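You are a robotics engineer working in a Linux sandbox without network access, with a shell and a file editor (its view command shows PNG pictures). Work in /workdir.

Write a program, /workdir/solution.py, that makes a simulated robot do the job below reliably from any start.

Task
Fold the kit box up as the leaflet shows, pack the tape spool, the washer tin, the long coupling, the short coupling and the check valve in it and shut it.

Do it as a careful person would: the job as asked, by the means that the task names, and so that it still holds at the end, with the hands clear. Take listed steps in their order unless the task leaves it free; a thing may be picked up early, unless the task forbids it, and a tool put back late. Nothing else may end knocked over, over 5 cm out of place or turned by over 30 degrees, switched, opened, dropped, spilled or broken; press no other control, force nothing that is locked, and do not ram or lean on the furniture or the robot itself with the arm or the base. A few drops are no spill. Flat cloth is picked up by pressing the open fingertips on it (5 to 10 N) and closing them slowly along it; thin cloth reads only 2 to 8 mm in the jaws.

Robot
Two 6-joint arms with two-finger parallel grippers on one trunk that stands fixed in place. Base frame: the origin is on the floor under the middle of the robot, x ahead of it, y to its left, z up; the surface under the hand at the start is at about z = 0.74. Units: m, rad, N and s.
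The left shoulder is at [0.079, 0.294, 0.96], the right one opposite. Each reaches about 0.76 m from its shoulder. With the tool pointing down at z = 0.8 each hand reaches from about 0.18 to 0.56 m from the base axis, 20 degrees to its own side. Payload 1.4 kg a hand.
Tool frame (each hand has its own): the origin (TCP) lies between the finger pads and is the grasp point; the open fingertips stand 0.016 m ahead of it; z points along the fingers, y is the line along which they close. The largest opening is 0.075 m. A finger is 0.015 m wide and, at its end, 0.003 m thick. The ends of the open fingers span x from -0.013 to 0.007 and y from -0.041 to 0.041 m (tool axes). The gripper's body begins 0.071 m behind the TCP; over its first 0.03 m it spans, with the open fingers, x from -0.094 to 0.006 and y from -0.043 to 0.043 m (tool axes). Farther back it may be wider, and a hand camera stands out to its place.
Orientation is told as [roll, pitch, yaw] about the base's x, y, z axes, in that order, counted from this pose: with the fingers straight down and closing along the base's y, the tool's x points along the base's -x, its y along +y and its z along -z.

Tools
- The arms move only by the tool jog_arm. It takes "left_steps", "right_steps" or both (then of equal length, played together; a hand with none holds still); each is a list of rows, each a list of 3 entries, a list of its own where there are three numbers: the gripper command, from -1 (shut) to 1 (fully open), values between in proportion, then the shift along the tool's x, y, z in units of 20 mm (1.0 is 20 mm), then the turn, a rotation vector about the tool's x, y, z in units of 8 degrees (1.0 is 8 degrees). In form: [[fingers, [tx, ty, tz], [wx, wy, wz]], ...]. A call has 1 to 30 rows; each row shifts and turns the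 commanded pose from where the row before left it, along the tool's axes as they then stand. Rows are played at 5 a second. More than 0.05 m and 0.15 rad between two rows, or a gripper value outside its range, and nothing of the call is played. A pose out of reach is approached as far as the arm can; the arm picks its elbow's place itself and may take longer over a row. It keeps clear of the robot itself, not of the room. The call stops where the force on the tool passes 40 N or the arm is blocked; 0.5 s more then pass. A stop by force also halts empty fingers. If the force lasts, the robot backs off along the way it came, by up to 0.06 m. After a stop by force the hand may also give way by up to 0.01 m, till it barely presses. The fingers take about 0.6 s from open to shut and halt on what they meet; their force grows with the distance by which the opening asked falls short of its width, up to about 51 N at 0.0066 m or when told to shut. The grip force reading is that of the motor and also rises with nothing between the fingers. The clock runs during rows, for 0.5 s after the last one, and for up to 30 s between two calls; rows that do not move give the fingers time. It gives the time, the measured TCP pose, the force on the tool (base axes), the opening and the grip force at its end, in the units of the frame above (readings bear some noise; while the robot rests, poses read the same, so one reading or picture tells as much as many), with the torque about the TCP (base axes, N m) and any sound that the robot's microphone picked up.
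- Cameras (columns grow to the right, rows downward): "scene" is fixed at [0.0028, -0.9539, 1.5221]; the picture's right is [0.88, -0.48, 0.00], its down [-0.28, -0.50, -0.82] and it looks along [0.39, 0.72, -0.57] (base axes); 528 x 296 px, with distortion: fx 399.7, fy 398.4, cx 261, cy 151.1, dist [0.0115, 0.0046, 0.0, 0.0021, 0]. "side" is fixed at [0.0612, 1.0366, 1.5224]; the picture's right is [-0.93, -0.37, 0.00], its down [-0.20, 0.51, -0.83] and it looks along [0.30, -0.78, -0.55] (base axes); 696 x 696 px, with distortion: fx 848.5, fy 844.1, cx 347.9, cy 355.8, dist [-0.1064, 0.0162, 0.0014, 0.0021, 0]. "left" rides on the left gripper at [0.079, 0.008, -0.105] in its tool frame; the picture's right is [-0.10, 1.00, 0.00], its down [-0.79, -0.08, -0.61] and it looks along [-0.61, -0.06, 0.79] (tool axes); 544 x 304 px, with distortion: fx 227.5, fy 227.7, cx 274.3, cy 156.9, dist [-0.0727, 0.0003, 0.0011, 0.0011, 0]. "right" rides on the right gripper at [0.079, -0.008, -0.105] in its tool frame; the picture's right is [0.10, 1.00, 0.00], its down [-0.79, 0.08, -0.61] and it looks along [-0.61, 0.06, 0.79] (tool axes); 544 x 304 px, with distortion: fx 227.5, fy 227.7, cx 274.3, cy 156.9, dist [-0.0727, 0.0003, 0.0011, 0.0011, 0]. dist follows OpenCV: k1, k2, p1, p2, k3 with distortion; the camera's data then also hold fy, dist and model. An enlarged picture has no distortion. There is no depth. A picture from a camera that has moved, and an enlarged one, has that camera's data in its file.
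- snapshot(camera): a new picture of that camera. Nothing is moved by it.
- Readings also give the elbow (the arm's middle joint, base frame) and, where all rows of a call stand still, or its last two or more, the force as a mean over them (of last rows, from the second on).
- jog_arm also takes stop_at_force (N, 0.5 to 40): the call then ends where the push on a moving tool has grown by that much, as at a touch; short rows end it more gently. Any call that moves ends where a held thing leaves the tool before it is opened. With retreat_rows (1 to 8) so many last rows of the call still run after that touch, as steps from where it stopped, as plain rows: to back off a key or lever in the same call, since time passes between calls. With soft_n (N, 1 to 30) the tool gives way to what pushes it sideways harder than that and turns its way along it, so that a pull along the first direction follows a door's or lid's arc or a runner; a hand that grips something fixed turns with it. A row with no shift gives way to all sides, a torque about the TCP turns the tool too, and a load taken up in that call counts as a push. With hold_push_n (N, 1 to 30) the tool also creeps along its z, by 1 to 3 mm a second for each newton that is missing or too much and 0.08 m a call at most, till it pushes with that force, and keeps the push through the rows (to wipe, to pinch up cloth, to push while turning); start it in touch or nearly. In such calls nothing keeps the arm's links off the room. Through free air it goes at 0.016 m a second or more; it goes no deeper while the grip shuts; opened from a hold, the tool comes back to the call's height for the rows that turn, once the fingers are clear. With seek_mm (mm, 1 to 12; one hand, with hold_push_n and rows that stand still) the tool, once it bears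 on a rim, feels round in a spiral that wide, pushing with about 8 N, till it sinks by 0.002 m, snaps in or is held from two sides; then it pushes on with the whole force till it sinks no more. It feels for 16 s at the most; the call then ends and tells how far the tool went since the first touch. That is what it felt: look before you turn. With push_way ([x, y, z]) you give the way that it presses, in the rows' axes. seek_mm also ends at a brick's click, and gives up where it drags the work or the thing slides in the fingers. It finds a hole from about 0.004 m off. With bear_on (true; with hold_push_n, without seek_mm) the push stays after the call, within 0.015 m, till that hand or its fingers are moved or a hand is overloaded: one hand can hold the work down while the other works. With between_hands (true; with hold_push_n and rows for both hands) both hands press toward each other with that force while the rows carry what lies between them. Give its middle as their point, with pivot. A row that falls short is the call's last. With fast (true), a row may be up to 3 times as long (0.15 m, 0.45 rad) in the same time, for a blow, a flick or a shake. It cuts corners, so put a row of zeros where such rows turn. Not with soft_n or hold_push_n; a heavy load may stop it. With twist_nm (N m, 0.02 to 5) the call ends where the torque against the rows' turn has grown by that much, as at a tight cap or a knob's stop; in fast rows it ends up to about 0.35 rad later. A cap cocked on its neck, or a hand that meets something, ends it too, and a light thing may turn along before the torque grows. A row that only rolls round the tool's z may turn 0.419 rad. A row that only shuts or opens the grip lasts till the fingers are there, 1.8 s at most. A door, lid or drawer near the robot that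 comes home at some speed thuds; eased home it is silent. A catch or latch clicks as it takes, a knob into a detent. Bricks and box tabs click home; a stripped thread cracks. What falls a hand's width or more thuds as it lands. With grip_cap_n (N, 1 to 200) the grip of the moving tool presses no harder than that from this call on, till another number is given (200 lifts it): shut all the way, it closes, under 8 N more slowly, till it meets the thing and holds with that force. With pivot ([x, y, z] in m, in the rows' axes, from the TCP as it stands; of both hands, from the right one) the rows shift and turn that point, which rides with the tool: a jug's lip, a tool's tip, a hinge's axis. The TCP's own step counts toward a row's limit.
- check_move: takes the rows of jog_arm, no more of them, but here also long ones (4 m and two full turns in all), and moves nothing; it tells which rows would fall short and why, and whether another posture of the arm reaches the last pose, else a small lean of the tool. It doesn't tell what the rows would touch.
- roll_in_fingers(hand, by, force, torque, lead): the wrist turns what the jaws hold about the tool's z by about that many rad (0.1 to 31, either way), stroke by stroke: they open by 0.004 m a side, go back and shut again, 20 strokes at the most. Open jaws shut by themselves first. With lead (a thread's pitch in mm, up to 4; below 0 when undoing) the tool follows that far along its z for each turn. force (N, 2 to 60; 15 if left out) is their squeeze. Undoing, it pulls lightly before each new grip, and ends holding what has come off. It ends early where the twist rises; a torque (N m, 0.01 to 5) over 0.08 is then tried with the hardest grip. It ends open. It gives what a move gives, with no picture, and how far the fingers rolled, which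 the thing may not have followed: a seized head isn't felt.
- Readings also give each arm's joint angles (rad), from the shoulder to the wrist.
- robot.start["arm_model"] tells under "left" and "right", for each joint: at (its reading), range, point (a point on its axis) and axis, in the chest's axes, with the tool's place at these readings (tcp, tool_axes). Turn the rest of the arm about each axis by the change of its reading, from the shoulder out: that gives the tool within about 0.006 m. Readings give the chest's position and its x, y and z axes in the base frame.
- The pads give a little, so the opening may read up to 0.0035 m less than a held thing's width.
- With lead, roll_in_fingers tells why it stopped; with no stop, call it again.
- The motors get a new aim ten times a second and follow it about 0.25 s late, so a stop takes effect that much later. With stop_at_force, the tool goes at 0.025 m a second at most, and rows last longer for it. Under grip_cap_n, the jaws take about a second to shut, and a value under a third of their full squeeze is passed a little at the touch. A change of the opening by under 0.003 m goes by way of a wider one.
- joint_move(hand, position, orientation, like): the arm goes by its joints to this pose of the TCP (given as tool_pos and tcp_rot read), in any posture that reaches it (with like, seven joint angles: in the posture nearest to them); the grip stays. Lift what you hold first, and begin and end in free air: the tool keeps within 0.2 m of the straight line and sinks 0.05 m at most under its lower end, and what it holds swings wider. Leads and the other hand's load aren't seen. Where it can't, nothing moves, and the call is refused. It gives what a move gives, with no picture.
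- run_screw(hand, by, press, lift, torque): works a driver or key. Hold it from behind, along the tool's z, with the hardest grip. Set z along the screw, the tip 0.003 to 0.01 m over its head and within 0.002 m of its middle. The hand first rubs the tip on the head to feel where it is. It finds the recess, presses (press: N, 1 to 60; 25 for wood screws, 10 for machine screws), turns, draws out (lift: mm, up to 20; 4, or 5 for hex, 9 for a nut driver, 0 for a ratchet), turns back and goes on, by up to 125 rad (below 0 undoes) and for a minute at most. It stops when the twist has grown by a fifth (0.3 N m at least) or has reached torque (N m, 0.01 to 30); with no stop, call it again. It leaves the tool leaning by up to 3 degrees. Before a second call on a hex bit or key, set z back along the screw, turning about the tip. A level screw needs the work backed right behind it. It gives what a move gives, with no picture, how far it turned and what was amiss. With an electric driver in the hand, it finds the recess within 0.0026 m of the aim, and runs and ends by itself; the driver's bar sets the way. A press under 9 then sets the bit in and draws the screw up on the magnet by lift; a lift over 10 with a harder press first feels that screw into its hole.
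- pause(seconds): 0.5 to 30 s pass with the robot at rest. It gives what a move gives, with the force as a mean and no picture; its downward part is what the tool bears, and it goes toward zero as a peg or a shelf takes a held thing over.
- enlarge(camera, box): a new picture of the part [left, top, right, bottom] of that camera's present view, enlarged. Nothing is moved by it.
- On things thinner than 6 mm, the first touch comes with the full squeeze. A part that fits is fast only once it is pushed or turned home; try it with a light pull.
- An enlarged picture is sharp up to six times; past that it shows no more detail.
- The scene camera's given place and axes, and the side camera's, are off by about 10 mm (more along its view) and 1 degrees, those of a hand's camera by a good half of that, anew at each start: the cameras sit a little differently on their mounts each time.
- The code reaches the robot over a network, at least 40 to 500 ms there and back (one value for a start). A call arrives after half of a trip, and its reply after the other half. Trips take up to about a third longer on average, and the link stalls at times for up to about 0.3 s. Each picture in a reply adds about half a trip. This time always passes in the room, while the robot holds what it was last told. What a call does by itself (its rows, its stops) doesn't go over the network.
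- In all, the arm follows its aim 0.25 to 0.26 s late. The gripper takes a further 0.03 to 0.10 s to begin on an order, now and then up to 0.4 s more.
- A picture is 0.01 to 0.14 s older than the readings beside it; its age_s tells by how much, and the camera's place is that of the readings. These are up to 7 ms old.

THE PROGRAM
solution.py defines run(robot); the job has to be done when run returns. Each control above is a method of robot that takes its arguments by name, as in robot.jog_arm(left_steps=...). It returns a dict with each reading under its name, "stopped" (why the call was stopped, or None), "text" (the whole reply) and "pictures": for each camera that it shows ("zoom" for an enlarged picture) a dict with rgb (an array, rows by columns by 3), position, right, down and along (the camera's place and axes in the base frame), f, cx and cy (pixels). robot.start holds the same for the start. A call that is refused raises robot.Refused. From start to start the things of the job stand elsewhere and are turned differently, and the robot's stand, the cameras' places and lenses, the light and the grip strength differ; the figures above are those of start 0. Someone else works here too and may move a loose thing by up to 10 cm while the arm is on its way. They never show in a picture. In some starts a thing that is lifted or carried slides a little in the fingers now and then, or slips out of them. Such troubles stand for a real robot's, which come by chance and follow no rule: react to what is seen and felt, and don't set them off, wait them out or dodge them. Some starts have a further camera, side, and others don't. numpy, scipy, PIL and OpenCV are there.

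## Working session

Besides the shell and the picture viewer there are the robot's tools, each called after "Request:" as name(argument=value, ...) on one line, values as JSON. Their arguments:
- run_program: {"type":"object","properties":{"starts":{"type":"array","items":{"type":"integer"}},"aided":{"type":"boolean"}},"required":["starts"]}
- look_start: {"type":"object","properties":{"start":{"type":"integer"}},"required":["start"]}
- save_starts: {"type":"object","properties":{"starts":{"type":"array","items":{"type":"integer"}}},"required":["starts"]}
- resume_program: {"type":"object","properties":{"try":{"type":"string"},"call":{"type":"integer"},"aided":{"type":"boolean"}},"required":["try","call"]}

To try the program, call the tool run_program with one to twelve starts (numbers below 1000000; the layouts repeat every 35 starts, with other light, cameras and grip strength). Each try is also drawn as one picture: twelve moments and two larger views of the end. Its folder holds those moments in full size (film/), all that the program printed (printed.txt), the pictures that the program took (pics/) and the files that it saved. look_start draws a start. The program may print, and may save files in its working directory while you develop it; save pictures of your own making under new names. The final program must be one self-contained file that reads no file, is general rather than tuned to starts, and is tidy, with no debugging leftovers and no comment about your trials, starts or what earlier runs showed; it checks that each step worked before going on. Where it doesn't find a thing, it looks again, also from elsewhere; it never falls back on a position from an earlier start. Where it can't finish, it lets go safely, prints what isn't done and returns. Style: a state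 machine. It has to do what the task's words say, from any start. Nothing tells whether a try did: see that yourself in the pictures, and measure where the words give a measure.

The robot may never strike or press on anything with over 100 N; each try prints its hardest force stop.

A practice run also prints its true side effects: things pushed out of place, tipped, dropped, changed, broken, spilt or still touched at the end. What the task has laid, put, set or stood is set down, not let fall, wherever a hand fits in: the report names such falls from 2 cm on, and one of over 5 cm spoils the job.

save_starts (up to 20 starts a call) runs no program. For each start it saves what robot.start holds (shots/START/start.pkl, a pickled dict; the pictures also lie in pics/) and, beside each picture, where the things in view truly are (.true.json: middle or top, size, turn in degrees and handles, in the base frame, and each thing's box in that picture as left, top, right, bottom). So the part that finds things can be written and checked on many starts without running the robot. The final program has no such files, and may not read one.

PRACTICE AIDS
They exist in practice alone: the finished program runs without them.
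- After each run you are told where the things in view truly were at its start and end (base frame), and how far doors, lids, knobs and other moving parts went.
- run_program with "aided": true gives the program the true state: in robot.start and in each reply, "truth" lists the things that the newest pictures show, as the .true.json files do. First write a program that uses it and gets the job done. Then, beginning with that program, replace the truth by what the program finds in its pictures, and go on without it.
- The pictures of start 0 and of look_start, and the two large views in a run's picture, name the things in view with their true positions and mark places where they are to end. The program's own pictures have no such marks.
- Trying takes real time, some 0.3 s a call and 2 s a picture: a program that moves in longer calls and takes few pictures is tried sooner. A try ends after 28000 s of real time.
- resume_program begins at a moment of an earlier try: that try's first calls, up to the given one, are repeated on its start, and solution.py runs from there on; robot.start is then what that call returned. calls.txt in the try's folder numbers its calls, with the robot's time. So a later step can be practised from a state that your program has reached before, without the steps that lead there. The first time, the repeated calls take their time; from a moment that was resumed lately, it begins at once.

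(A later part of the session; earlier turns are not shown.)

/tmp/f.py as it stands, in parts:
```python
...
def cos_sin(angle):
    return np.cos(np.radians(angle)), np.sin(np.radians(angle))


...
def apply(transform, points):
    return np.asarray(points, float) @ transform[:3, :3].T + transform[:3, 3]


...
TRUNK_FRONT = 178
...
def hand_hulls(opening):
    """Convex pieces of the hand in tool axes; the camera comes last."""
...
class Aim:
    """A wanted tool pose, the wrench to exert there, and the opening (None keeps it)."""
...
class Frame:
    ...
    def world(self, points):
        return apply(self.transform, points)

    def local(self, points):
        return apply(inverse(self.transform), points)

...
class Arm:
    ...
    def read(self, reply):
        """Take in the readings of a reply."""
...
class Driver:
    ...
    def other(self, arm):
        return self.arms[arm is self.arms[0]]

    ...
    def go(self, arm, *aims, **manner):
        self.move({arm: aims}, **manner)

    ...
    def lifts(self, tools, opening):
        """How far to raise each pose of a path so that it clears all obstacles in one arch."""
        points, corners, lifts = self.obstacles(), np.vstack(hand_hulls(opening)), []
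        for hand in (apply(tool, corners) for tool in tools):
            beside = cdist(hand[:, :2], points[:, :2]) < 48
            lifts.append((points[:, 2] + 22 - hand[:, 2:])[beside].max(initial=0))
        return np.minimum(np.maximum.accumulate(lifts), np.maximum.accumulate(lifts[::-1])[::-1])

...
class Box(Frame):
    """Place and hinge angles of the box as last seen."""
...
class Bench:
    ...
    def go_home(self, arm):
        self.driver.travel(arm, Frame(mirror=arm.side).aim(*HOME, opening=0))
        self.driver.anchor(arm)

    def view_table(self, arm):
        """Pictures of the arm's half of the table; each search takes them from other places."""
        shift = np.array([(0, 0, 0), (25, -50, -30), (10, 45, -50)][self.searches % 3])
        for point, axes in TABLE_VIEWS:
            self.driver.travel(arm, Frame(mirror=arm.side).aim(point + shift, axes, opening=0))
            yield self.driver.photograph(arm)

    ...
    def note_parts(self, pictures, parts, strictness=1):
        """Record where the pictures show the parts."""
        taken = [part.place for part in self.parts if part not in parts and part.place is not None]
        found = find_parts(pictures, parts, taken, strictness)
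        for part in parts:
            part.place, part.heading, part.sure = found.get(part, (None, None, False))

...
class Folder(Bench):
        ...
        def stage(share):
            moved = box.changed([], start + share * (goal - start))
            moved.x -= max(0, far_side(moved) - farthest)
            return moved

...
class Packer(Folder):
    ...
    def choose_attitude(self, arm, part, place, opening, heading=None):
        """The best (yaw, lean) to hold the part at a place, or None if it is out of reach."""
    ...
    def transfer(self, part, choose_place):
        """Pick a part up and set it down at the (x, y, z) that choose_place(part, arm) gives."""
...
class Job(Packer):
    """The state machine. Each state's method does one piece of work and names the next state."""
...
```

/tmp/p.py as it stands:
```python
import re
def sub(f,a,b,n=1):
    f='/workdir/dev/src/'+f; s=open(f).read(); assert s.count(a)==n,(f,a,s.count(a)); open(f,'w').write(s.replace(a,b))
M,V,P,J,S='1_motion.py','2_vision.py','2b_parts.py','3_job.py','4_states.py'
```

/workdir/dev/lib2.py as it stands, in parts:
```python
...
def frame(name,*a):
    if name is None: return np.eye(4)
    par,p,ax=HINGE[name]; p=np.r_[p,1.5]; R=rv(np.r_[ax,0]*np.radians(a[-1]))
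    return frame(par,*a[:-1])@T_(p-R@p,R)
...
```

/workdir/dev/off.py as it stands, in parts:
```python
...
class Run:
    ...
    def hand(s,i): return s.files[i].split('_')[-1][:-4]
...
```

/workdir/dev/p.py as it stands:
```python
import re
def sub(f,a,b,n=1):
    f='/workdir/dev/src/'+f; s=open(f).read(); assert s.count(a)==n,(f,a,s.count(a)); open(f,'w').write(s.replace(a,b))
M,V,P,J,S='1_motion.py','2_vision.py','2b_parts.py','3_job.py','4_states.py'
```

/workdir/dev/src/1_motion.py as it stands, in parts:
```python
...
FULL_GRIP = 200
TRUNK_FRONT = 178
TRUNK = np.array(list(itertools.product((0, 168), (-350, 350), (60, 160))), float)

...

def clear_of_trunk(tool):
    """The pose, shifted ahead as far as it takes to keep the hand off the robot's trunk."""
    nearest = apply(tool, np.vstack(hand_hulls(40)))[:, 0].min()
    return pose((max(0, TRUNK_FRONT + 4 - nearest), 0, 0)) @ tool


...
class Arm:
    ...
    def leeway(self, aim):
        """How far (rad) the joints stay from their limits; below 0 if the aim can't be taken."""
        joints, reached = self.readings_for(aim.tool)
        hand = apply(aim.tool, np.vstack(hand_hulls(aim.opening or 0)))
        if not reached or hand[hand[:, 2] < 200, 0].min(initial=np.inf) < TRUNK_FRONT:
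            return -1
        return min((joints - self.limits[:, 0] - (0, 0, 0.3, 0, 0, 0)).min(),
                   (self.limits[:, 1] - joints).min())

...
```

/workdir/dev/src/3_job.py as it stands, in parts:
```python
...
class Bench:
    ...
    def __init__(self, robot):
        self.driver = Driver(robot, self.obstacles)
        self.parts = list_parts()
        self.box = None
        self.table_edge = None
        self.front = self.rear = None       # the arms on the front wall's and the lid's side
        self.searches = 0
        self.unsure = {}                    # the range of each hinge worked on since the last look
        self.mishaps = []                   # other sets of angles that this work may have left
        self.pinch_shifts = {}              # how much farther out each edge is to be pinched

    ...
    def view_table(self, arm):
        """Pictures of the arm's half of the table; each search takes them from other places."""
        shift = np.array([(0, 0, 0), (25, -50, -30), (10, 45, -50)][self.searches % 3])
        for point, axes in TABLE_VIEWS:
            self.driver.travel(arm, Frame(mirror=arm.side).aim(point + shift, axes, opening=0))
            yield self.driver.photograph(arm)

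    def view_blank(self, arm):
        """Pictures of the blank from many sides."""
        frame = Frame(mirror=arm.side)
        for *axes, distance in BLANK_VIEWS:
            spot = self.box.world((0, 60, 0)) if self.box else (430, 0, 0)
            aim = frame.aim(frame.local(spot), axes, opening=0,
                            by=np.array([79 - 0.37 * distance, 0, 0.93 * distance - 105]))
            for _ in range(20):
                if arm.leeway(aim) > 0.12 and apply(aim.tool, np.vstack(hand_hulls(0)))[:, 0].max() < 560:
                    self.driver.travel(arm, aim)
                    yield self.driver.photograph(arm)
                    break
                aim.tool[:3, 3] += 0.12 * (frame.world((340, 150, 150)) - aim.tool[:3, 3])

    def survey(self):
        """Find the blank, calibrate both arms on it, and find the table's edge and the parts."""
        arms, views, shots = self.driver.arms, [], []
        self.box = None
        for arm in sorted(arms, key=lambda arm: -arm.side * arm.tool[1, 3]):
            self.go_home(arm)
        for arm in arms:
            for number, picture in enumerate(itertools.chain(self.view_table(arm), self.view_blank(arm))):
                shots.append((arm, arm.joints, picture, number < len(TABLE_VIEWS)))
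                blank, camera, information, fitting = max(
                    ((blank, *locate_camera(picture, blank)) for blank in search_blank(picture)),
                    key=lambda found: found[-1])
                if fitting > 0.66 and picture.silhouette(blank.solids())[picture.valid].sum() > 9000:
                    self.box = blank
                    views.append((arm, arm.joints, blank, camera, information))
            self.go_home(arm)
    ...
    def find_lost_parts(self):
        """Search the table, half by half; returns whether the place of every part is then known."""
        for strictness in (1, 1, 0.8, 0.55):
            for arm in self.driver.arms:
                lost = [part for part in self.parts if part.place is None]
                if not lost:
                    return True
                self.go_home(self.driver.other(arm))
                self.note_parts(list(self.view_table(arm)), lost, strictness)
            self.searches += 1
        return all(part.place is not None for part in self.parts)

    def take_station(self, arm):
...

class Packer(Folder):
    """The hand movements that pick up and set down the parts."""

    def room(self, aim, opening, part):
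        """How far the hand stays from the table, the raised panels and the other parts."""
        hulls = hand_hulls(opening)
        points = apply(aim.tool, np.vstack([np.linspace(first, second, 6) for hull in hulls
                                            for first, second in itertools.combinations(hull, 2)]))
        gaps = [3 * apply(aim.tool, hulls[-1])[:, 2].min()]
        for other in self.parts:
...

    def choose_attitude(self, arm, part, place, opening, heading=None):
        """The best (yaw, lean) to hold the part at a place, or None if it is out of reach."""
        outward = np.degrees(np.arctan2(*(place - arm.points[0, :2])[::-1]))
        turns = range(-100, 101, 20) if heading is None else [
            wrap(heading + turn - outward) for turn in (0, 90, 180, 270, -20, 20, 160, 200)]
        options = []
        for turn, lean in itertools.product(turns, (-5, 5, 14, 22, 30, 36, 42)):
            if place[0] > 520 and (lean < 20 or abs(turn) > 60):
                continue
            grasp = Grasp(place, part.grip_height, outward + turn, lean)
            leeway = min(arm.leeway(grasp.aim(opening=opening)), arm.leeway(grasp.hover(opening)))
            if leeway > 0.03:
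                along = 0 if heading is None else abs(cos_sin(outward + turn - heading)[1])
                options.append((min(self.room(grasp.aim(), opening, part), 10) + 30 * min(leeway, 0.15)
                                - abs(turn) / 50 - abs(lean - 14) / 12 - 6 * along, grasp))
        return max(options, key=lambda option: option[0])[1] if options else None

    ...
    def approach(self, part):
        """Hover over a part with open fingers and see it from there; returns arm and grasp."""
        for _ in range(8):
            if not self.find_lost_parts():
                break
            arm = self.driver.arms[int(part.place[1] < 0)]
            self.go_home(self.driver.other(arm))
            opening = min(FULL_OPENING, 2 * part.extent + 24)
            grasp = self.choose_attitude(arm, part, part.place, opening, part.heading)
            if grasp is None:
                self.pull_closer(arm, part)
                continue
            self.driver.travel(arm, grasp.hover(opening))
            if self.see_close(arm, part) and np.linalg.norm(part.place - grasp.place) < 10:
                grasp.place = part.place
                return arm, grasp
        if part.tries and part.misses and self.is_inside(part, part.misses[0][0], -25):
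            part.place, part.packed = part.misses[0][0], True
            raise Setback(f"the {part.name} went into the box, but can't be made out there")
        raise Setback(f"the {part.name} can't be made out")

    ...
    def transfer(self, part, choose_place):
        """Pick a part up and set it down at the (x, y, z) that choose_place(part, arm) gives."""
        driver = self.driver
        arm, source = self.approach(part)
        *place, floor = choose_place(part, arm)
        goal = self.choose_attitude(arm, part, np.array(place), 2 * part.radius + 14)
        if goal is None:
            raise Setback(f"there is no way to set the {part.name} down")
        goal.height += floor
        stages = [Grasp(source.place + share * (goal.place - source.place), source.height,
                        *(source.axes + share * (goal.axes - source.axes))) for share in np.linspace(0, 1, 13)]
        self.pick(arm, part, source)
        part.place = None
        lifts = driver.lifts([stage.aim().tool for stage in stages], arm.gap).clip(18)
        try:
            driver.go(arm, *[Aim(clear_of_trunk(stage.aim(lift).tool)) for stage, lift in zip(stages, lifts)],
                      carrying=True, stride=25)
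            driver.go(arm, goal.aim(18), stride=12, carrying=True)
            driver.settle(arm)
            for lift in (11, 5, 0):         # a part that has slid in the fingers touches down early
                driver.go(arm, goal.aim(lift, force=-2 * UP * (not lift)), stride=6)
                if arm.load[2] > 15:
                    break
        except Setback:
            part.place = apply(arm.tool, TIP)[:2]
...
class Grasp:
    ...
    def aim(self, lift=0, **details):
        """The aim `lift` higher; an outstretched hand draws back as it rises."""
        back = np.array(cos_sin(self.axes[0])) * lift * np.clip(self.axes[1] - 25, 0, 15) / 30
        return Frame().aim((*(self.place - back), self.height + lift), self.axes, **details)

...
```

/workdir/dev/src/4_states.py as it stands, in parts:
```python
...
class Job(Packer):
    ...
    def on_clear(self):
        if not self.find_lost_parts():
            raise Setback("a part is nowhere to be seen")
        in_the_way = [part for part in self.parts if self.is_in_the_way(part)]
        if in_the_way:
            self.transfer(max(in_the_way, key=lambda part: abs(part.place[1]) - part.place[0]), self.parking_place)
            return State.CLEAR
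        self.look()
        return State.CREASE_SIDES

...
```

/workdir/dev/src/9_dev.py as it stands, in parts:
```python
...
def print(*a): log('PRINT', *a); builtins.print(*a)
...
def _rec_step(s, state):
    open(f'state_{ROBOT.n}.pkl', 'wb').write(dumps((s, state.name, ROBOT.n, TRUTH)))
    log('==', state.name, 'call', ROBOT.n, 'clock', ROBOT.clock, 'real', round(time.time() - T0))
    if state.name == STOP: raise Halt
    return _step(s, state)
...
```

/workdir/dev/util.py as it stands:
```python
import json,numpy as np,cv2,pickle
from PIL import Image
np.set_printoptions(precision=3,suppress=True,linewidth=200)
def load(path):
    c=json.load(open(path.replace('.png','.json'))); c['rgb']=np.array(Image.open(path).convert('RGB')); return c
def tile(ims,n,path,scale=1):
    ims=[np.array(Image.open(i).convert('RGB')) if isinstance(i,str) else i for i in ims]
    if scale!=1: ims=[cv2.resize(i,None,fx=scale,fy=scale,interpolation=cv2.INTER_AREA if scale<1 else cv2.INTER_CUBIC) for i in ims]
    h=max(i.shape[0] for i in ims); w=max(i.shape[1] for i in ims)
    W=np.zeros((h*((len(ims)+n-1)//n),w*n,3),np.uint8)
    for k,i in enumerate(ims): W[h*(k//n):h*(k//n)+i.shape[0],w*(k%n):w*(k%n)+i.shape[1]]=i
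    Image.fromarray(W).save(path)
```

View /tmp/o.png

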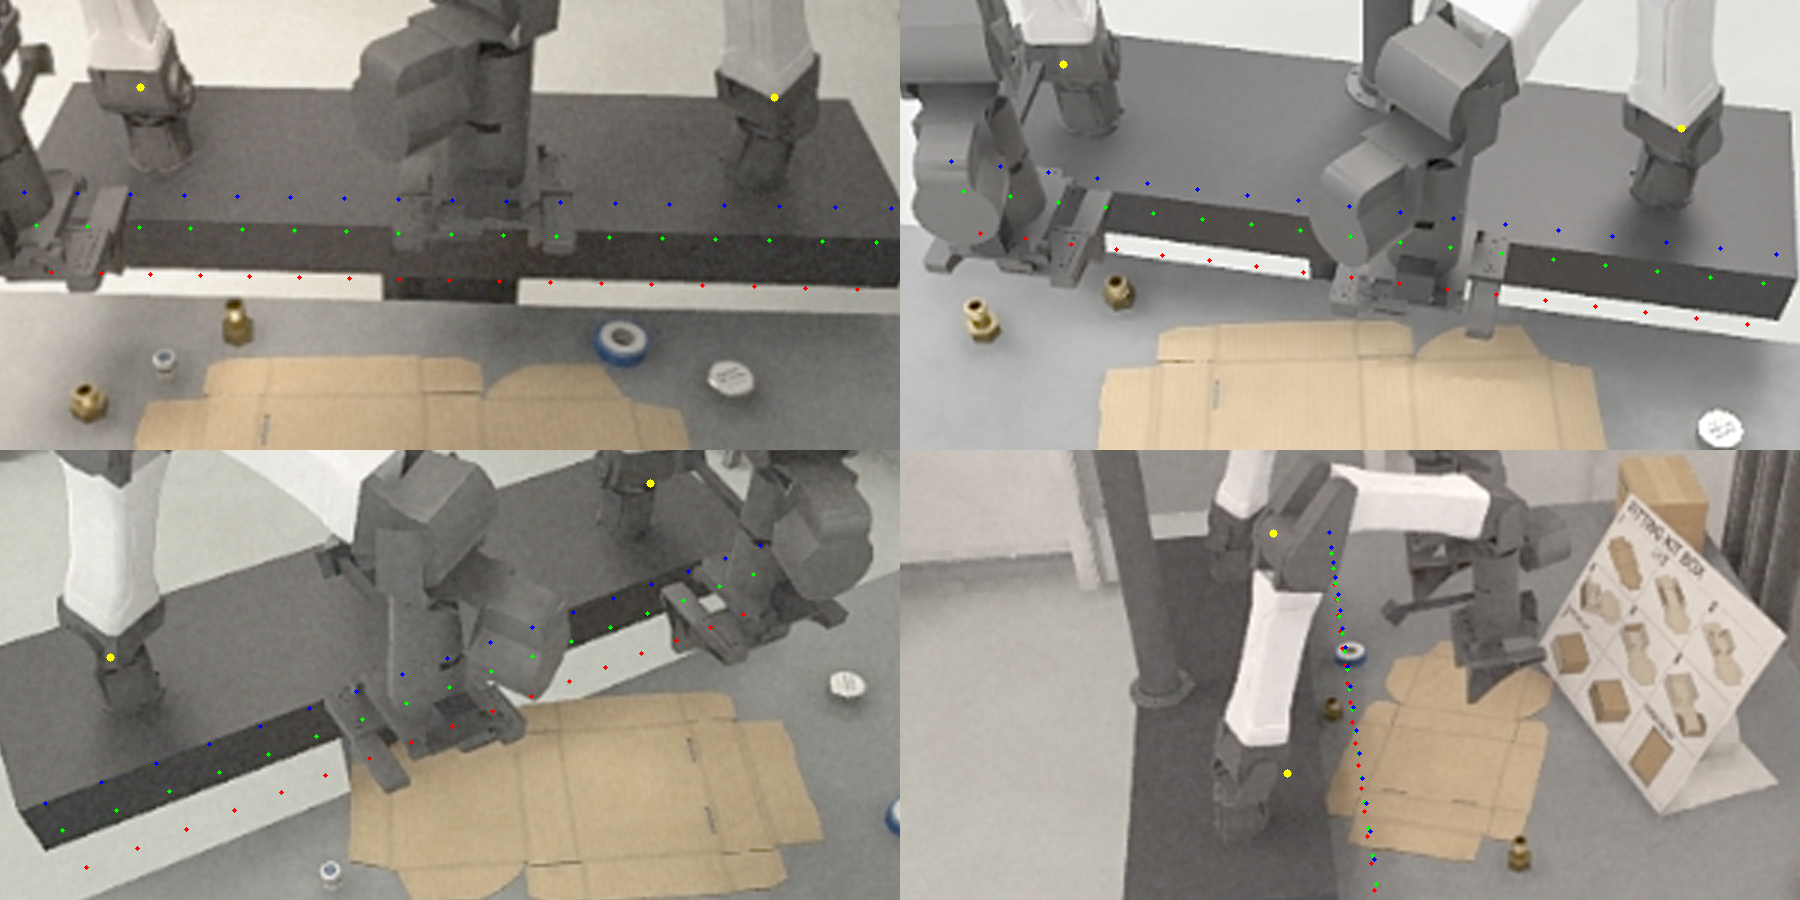

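```bash
cd /workdir && python - <<'E'
exec(open('/workdir/dev/p.py').read())
sub(M,"TRUNK_FRONT = 178\n","TRUNK_FRONT, SHOULDER_FRONT = 178, 135\n")
sub(M,'''def clear_of_trunk(tool):
''','''def meets_robot(tool, opening):
    """Whether the hand is too near the robot. Pointing back at the trunk, it may come low over it."""
    x, _, z = apply(tool, np.vstack(hand_hulls(opening))).T
    at_trunk = (z > 45) & (z < (130 if tool[0, 2] < -0.3 else 200))
    return (x < np.where(at_trunk, TRUNK_FRONT, SHOULDER_FRONT)).any()


def clear_of_trunk(tool):
''')
sub(M,'''        hand = apply(aim.tool, np.vstack(hand_hulls(aim.opening or 0)))
        if not reached or hand[hand[:, 2] < 200, 0].min(initial=np.inf) < TRUNK_FRONT:
''','''        if not reached or meets_robot(aim.tool, aim.opening or 0):
''')
sub(J,"np.array([(0, 0, 0), (25, -50, -30), (10, 45, -50)][self.searches % 3])","np.array([(10, 45, -50), (0, 0, 0), (25, -50, -30)][self.searches % 3])")
sub(J,'''            spot = self.box.world((0, 60, 0)) if self.box else (430, 0, 0)
            aim = frame.aim(frame.local(spot), axes, opening=0,
''','''            x, y, _ = frame.local(self.box.world((0, 60, 0))) if self.box else (430, 0, 0)
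            aim = frame.aim((max(x, 340 + 30 * self.searches), y, 0), axes, opening=0,
''')
sub(J,'''        self.box = None
        for arm in sorted(arms''','''        self.box = None
        self.searches += 1
        for arm in sorted(arms''')
sub(J,'''            self.go_home(arm)
        self.searches += 1
''','''            self.go_home(arm)
''')
sub(J,'''        for strictness in (1, 1, 0.8, 0.55):
            for arm in self.driver.arms:
                lost = [part for part in self.parts if part.place is None]
                if not lost:
                    return True
                self.go_home(self.driver.other(arm))
                self.note_parts(list(self.view_table(arm)), lost, strictness)
            self.searches += 1
        return all(part.place is not None for part in self.parts)
''','''        def lost():
            return [part for part in self.parts if part.place is None]

        for strictness in (1, 1, 0.8, 0.55):
            self.searches += bool(lost())
            for arm in self.driver.arms:
                if lost():
                    self.go_home(self.driver.other(arm))
                    self.note_parts(list(self.view_table(arm)), lost(), strictness)
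        return not lost()
''')
sub(J,'''class Packer(Folder):
''','''LEANS = -5, 5, 14, 22, 30, 36, 42
BACK_LEANS = -22, -29, -36      # these reach a part that is close to the trunk, but not into the box


class Packer(Folder):
''')
sub(J,"def choose_attitude(self, arm, part, place, opening, heading=None):","def choose_attitude(self, arm, part, place, opening, leans, heading=None):")
sub(J,"itertools.product(turns, (-5, 5, 14, 22, 30, 36, 42))","itertools.product(turns, leans)")
sub(J,'''            grasp = self.choose_attitude(arm, part, part.place, opening, part.heading)
''','''            grasp = (self.choose_attitude(arm, part, part.place, opening, LEANS, part.heading)
                     or self.choose_attitude(arm, part, part.place, opening, BACK_LEANS))
''')
sub(J,'''        *place, floor = choose_place(part, arm)
        goal = self.choose_attitude(arm, part, np.array(place), 2 * part.radius + 14)
''','''        leans = LEANS
        if source.axes[1] in BACK_LEANS:
            leans, choose_place = BACK_LEANS, self.parking_place
        *place, floor = choose_place(part, arm)
        goal = self.choose_attitude(arm, part, np.array(place), 2 * part.radius + 14, leans)
''')
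sub(J,'''            driver.go(arm, *[Aim(clear_of_trunk(stage.aim(lift).tool)) for stage, lift in zip(stages, lifts)],
''','''            driver.go(arm, source.aim(lifts[0]),
                      *[Aim(clear_of_trunk(stage.aim(lift).tool)) for stage, lift in zip(stages[1:], lifts[1:])],
''')
sub(J,'''        """The aim `lift` higher; an outstretched hand draws back as it rises."""
        back = np.array(cos_sin(self.axes[0])) * lift * np.clip(self.axes[1] - 25, 0, 15) / 30
''','''        """The aim `lift` higher; a hand that leans far draws back as it rises."""
        yaw, lean = self.axes
        back = np.array(cos_sin(yaw)) * lift * np.interp(lean, (-36, -5, 25, 40), (-0.8, 0, 0, 0.5))
''')
sub(S,'''            self.transfer(max(in_the_way, key=lambda part: abs(part.place[1]) - part.place[0]), self.parking_place)
''','''            freest = max(in_the_way, key=lambda part: (min(part.place[0], 245), abs(part.place[1]) - part.place[0]))
            self.transfer(freest, self.parking_place)
''')
E
cat > dev/e54.py <<'E'
exec(open('/workdir/dev/off.py').read())
class F: pass
r=F(); r.start=pickle.load(open('shots/0/start.pkl','rb')); job=Job(r); job.box=Box(400,-100,0,1); arm=job.driver.arms[0]; part=job.parts[0]
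xs=(150,160,170,180,190,205,220,235,250,280,400,500,560,620,680,740)
print('   ',*[f'{x:8d}' for x in xs])
for y in (0,60,130,200,260,300,350,420,500,560,620):
    row=[]
    for x in xs:
        p=np.array([x,y]); g=job.choose_attitude(arm,part,p,74,LEANS) or job.choose_attitude(arm,part,p,74,BACK_LEANS)
        row.append('       -' if g is None else f'{g.axes[0]:4.0f}/{g.axes[1]:3.0f}')
    print(f'{y:3d}',*row)
E
(python dev/e54.py > /tmp/e54.txt 2>&1 &) ; time python dev/dry.py 23:170 29:170 30:170; cat /tmp/e54.txt
```

```text
===== 23:170
views 8
views 8
The box is folded, packed and shut.
   CLEAR go_home>travel part 18 long coupling
   CLEAR transfer>pick trunk 136 
   CLEAR on_clear>transfer trunk 136 
  sim s 1327 {'SURVEY': 98, 'CLEAR': 85, 'CREASE_SI': 157, 'FOLD_SIDE': 92, 'FOLD_EARS': 187, 'CREASE_FR': 28, 'ROLL_FRON': 64, 'CREASE_LI': 201, 'FOLD_LID': 93, 'CREASE_BA': 43, 'PACK': 161, 'CHECK': 15, 'SHUT': 87, 'PRESS_HOM': 17} real 33
===== 29:170
views 8
views 8
The box is folded, packed and shut.
   CLEAR transfer>pick trunk 143 
   CLEAR on_clear>transfer trunk 143 
  sim s 1386  real 42
===== 30:170
views 8
views 8
The box is folded, packed and shut.
  sim s 1316  real 29
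real	1m44.626s
user	1m43.973s
sys	0m0.100s
```

```bash
cd /workdir && time python dev/dry.py 27:170 28:170; sleep 20; cat /tmp/e54.txt
```

```text
===== 27:170
views 8
views 8
The box is folded, packed and shut.
   CLEAR transfer>pick trunk 149 
   CLEAR on_clear>transfer trunk 149 
  sim s 1329 {'SURVEY': 97, 'CLEAR': 91, 'CREASE_SI': 160, 'FOLD_SIDE': 92, 'FOLD_EARS': 187, 'CREASE_FR': 28, 'ROLL_FRON': 64, 'CREASE_LI': 201, 'FOLD_LID': 93, 'CREASE_BA': 43, 'PACK': 154, 'CHECK': 15, 'SHUT': 87, 'PRESS_HOM': 17} real 29
===== 28:170
views 8
views 8
The box is folded, packed and shut.
  sim s 1301  real 23
         150      160      170      180      190      205      220      235      250      280      400      500      560      620      680      740
  0        -    8/-36   10/-36   12/-29   13/-29   -4/-22   -2/-22 -140/ 42  -78/ 14  -54/ 14  -41/ 14  -34/ 14  -31/ 30  -28/ 36        -        -
 60        -   -7/-36   15/-36   -3/-29   -2/-22  -19/-22  -36/-22 -134/ 42  -72/ 14  -67/ 14  -35/ 14  -29/ 14  -26/ 22  -23/ 30  -21/ 42        -
130        -    0/-36  -17/-36  -15/-29  -33/-29  -30/-22  -27/-22  -44/-22  -82/ 14  -58/ 14  -27/ 14  -21/ 14  -19/ 22  -17/ 30  -15/ 36        -
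200        -   -5/-36   -2/-36  -20/-29    2/-22  -35/-22  -32/-22  -70/ -5  -68/ 14  -64/ 14  -16/ 14  -13/ 14  -11/ 22  -10/ 22   -9/ 36        -
260        -   -2/-36    0/-36  -18/-29    3/-22  -15/-22  -14/-22   67/ -5  -72/ 14  -70/ 14   -7/ 14   -5/ 14   -5/ 22   -4/ 22   -4/ 30        -
300        -    0/-36    0/-36    0/-29    0/-22    0/-22    0/-22    0/-22  -80/ 14  -60/ 14    0/ 14    0/ 14    0/ 22    0/ 22    0/ 30        -
350        -    7/-36    4/-36   23/-29    1/-22   19/-22   17/-22   16/-22   75/ 14   53/ 14    8/ 14    6/ 14    6/ 22    5/ 22    5/ 30        -
420        -   10/-36    7/-36    5/-29    3/-22   20/-22   17/-22  -66/ -5   72/ 14   69/ 14   19/ 14   15/ 14   13/ 22   12/ 22   11/ 36        -
500        -    3/-36    1/-36   19/-29   -3/-22   34/-22   31/-22   69/ -5   86/ 14   62/ 14   30/ 14   24/ 14   22/ 22   20/ 30   18/ 42        -
560        -    9/-36  -13/-36    5/-29    3/-22   21/-22   18/-22  136/ 42   74/ 14   70/ 14   37/ 14   31/ 14   27/ 22   25/ 30   23/ 42        -
620        -   -7/-36   -9/-36  -11/-29  -12/-29    6/-22    3/-22  141/ 42   79/ 14   55/ 14   43/ 14   36/ 22   33/ 30   30/ 36        -        -
real	0m52.256s
user	0m51.971s
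sys	0m0.060s
```

```bash
cd /workdir && python - <<'E'
exec(open('/workdir/dev/p.py').read())
sub(J,'''            grasp = (self.choose_attitude(arm, part, part.place, opening, LEANS, part.heading)
''','''            leans = LEANS if part.place[0] > 250 else ()
            grasp = (self.choose_attitude(arm, part, part.place, opening, leans, part.heading)
''')
s=open('/workdir/dev/src/9_dev.py').read()
s=s.replace("if state.name == STOP: raise Halt","if state.name == STOP or ROBOT.n > 1100 or s.searches > 7: raise Halt")
open('/workdir/dev/src/9_dev.py','w').write(s)
E
python dev/build.py - && python dev/dry.py 28:170
```

```text
===== 28:170
views 8
views 8
The box is folded, packed and shut.
  sim s 1323 {'SURVEY': 100, 'CLEAR': 56, 'CREASE_SI': 162, 'FOLD_SIDE': 92, 'FOLD_EARS': 187, 'CREASE_FR': 28, 'ROLL_FRON': 64, 'CREASE_LI': 201, 'FOLD_LID': 93, 'CREASE_BA': 43, 'PACK': 181, 'CHECK': 13, 'SHUT': 87, 'PRESS_HOM': 17} real 26
```

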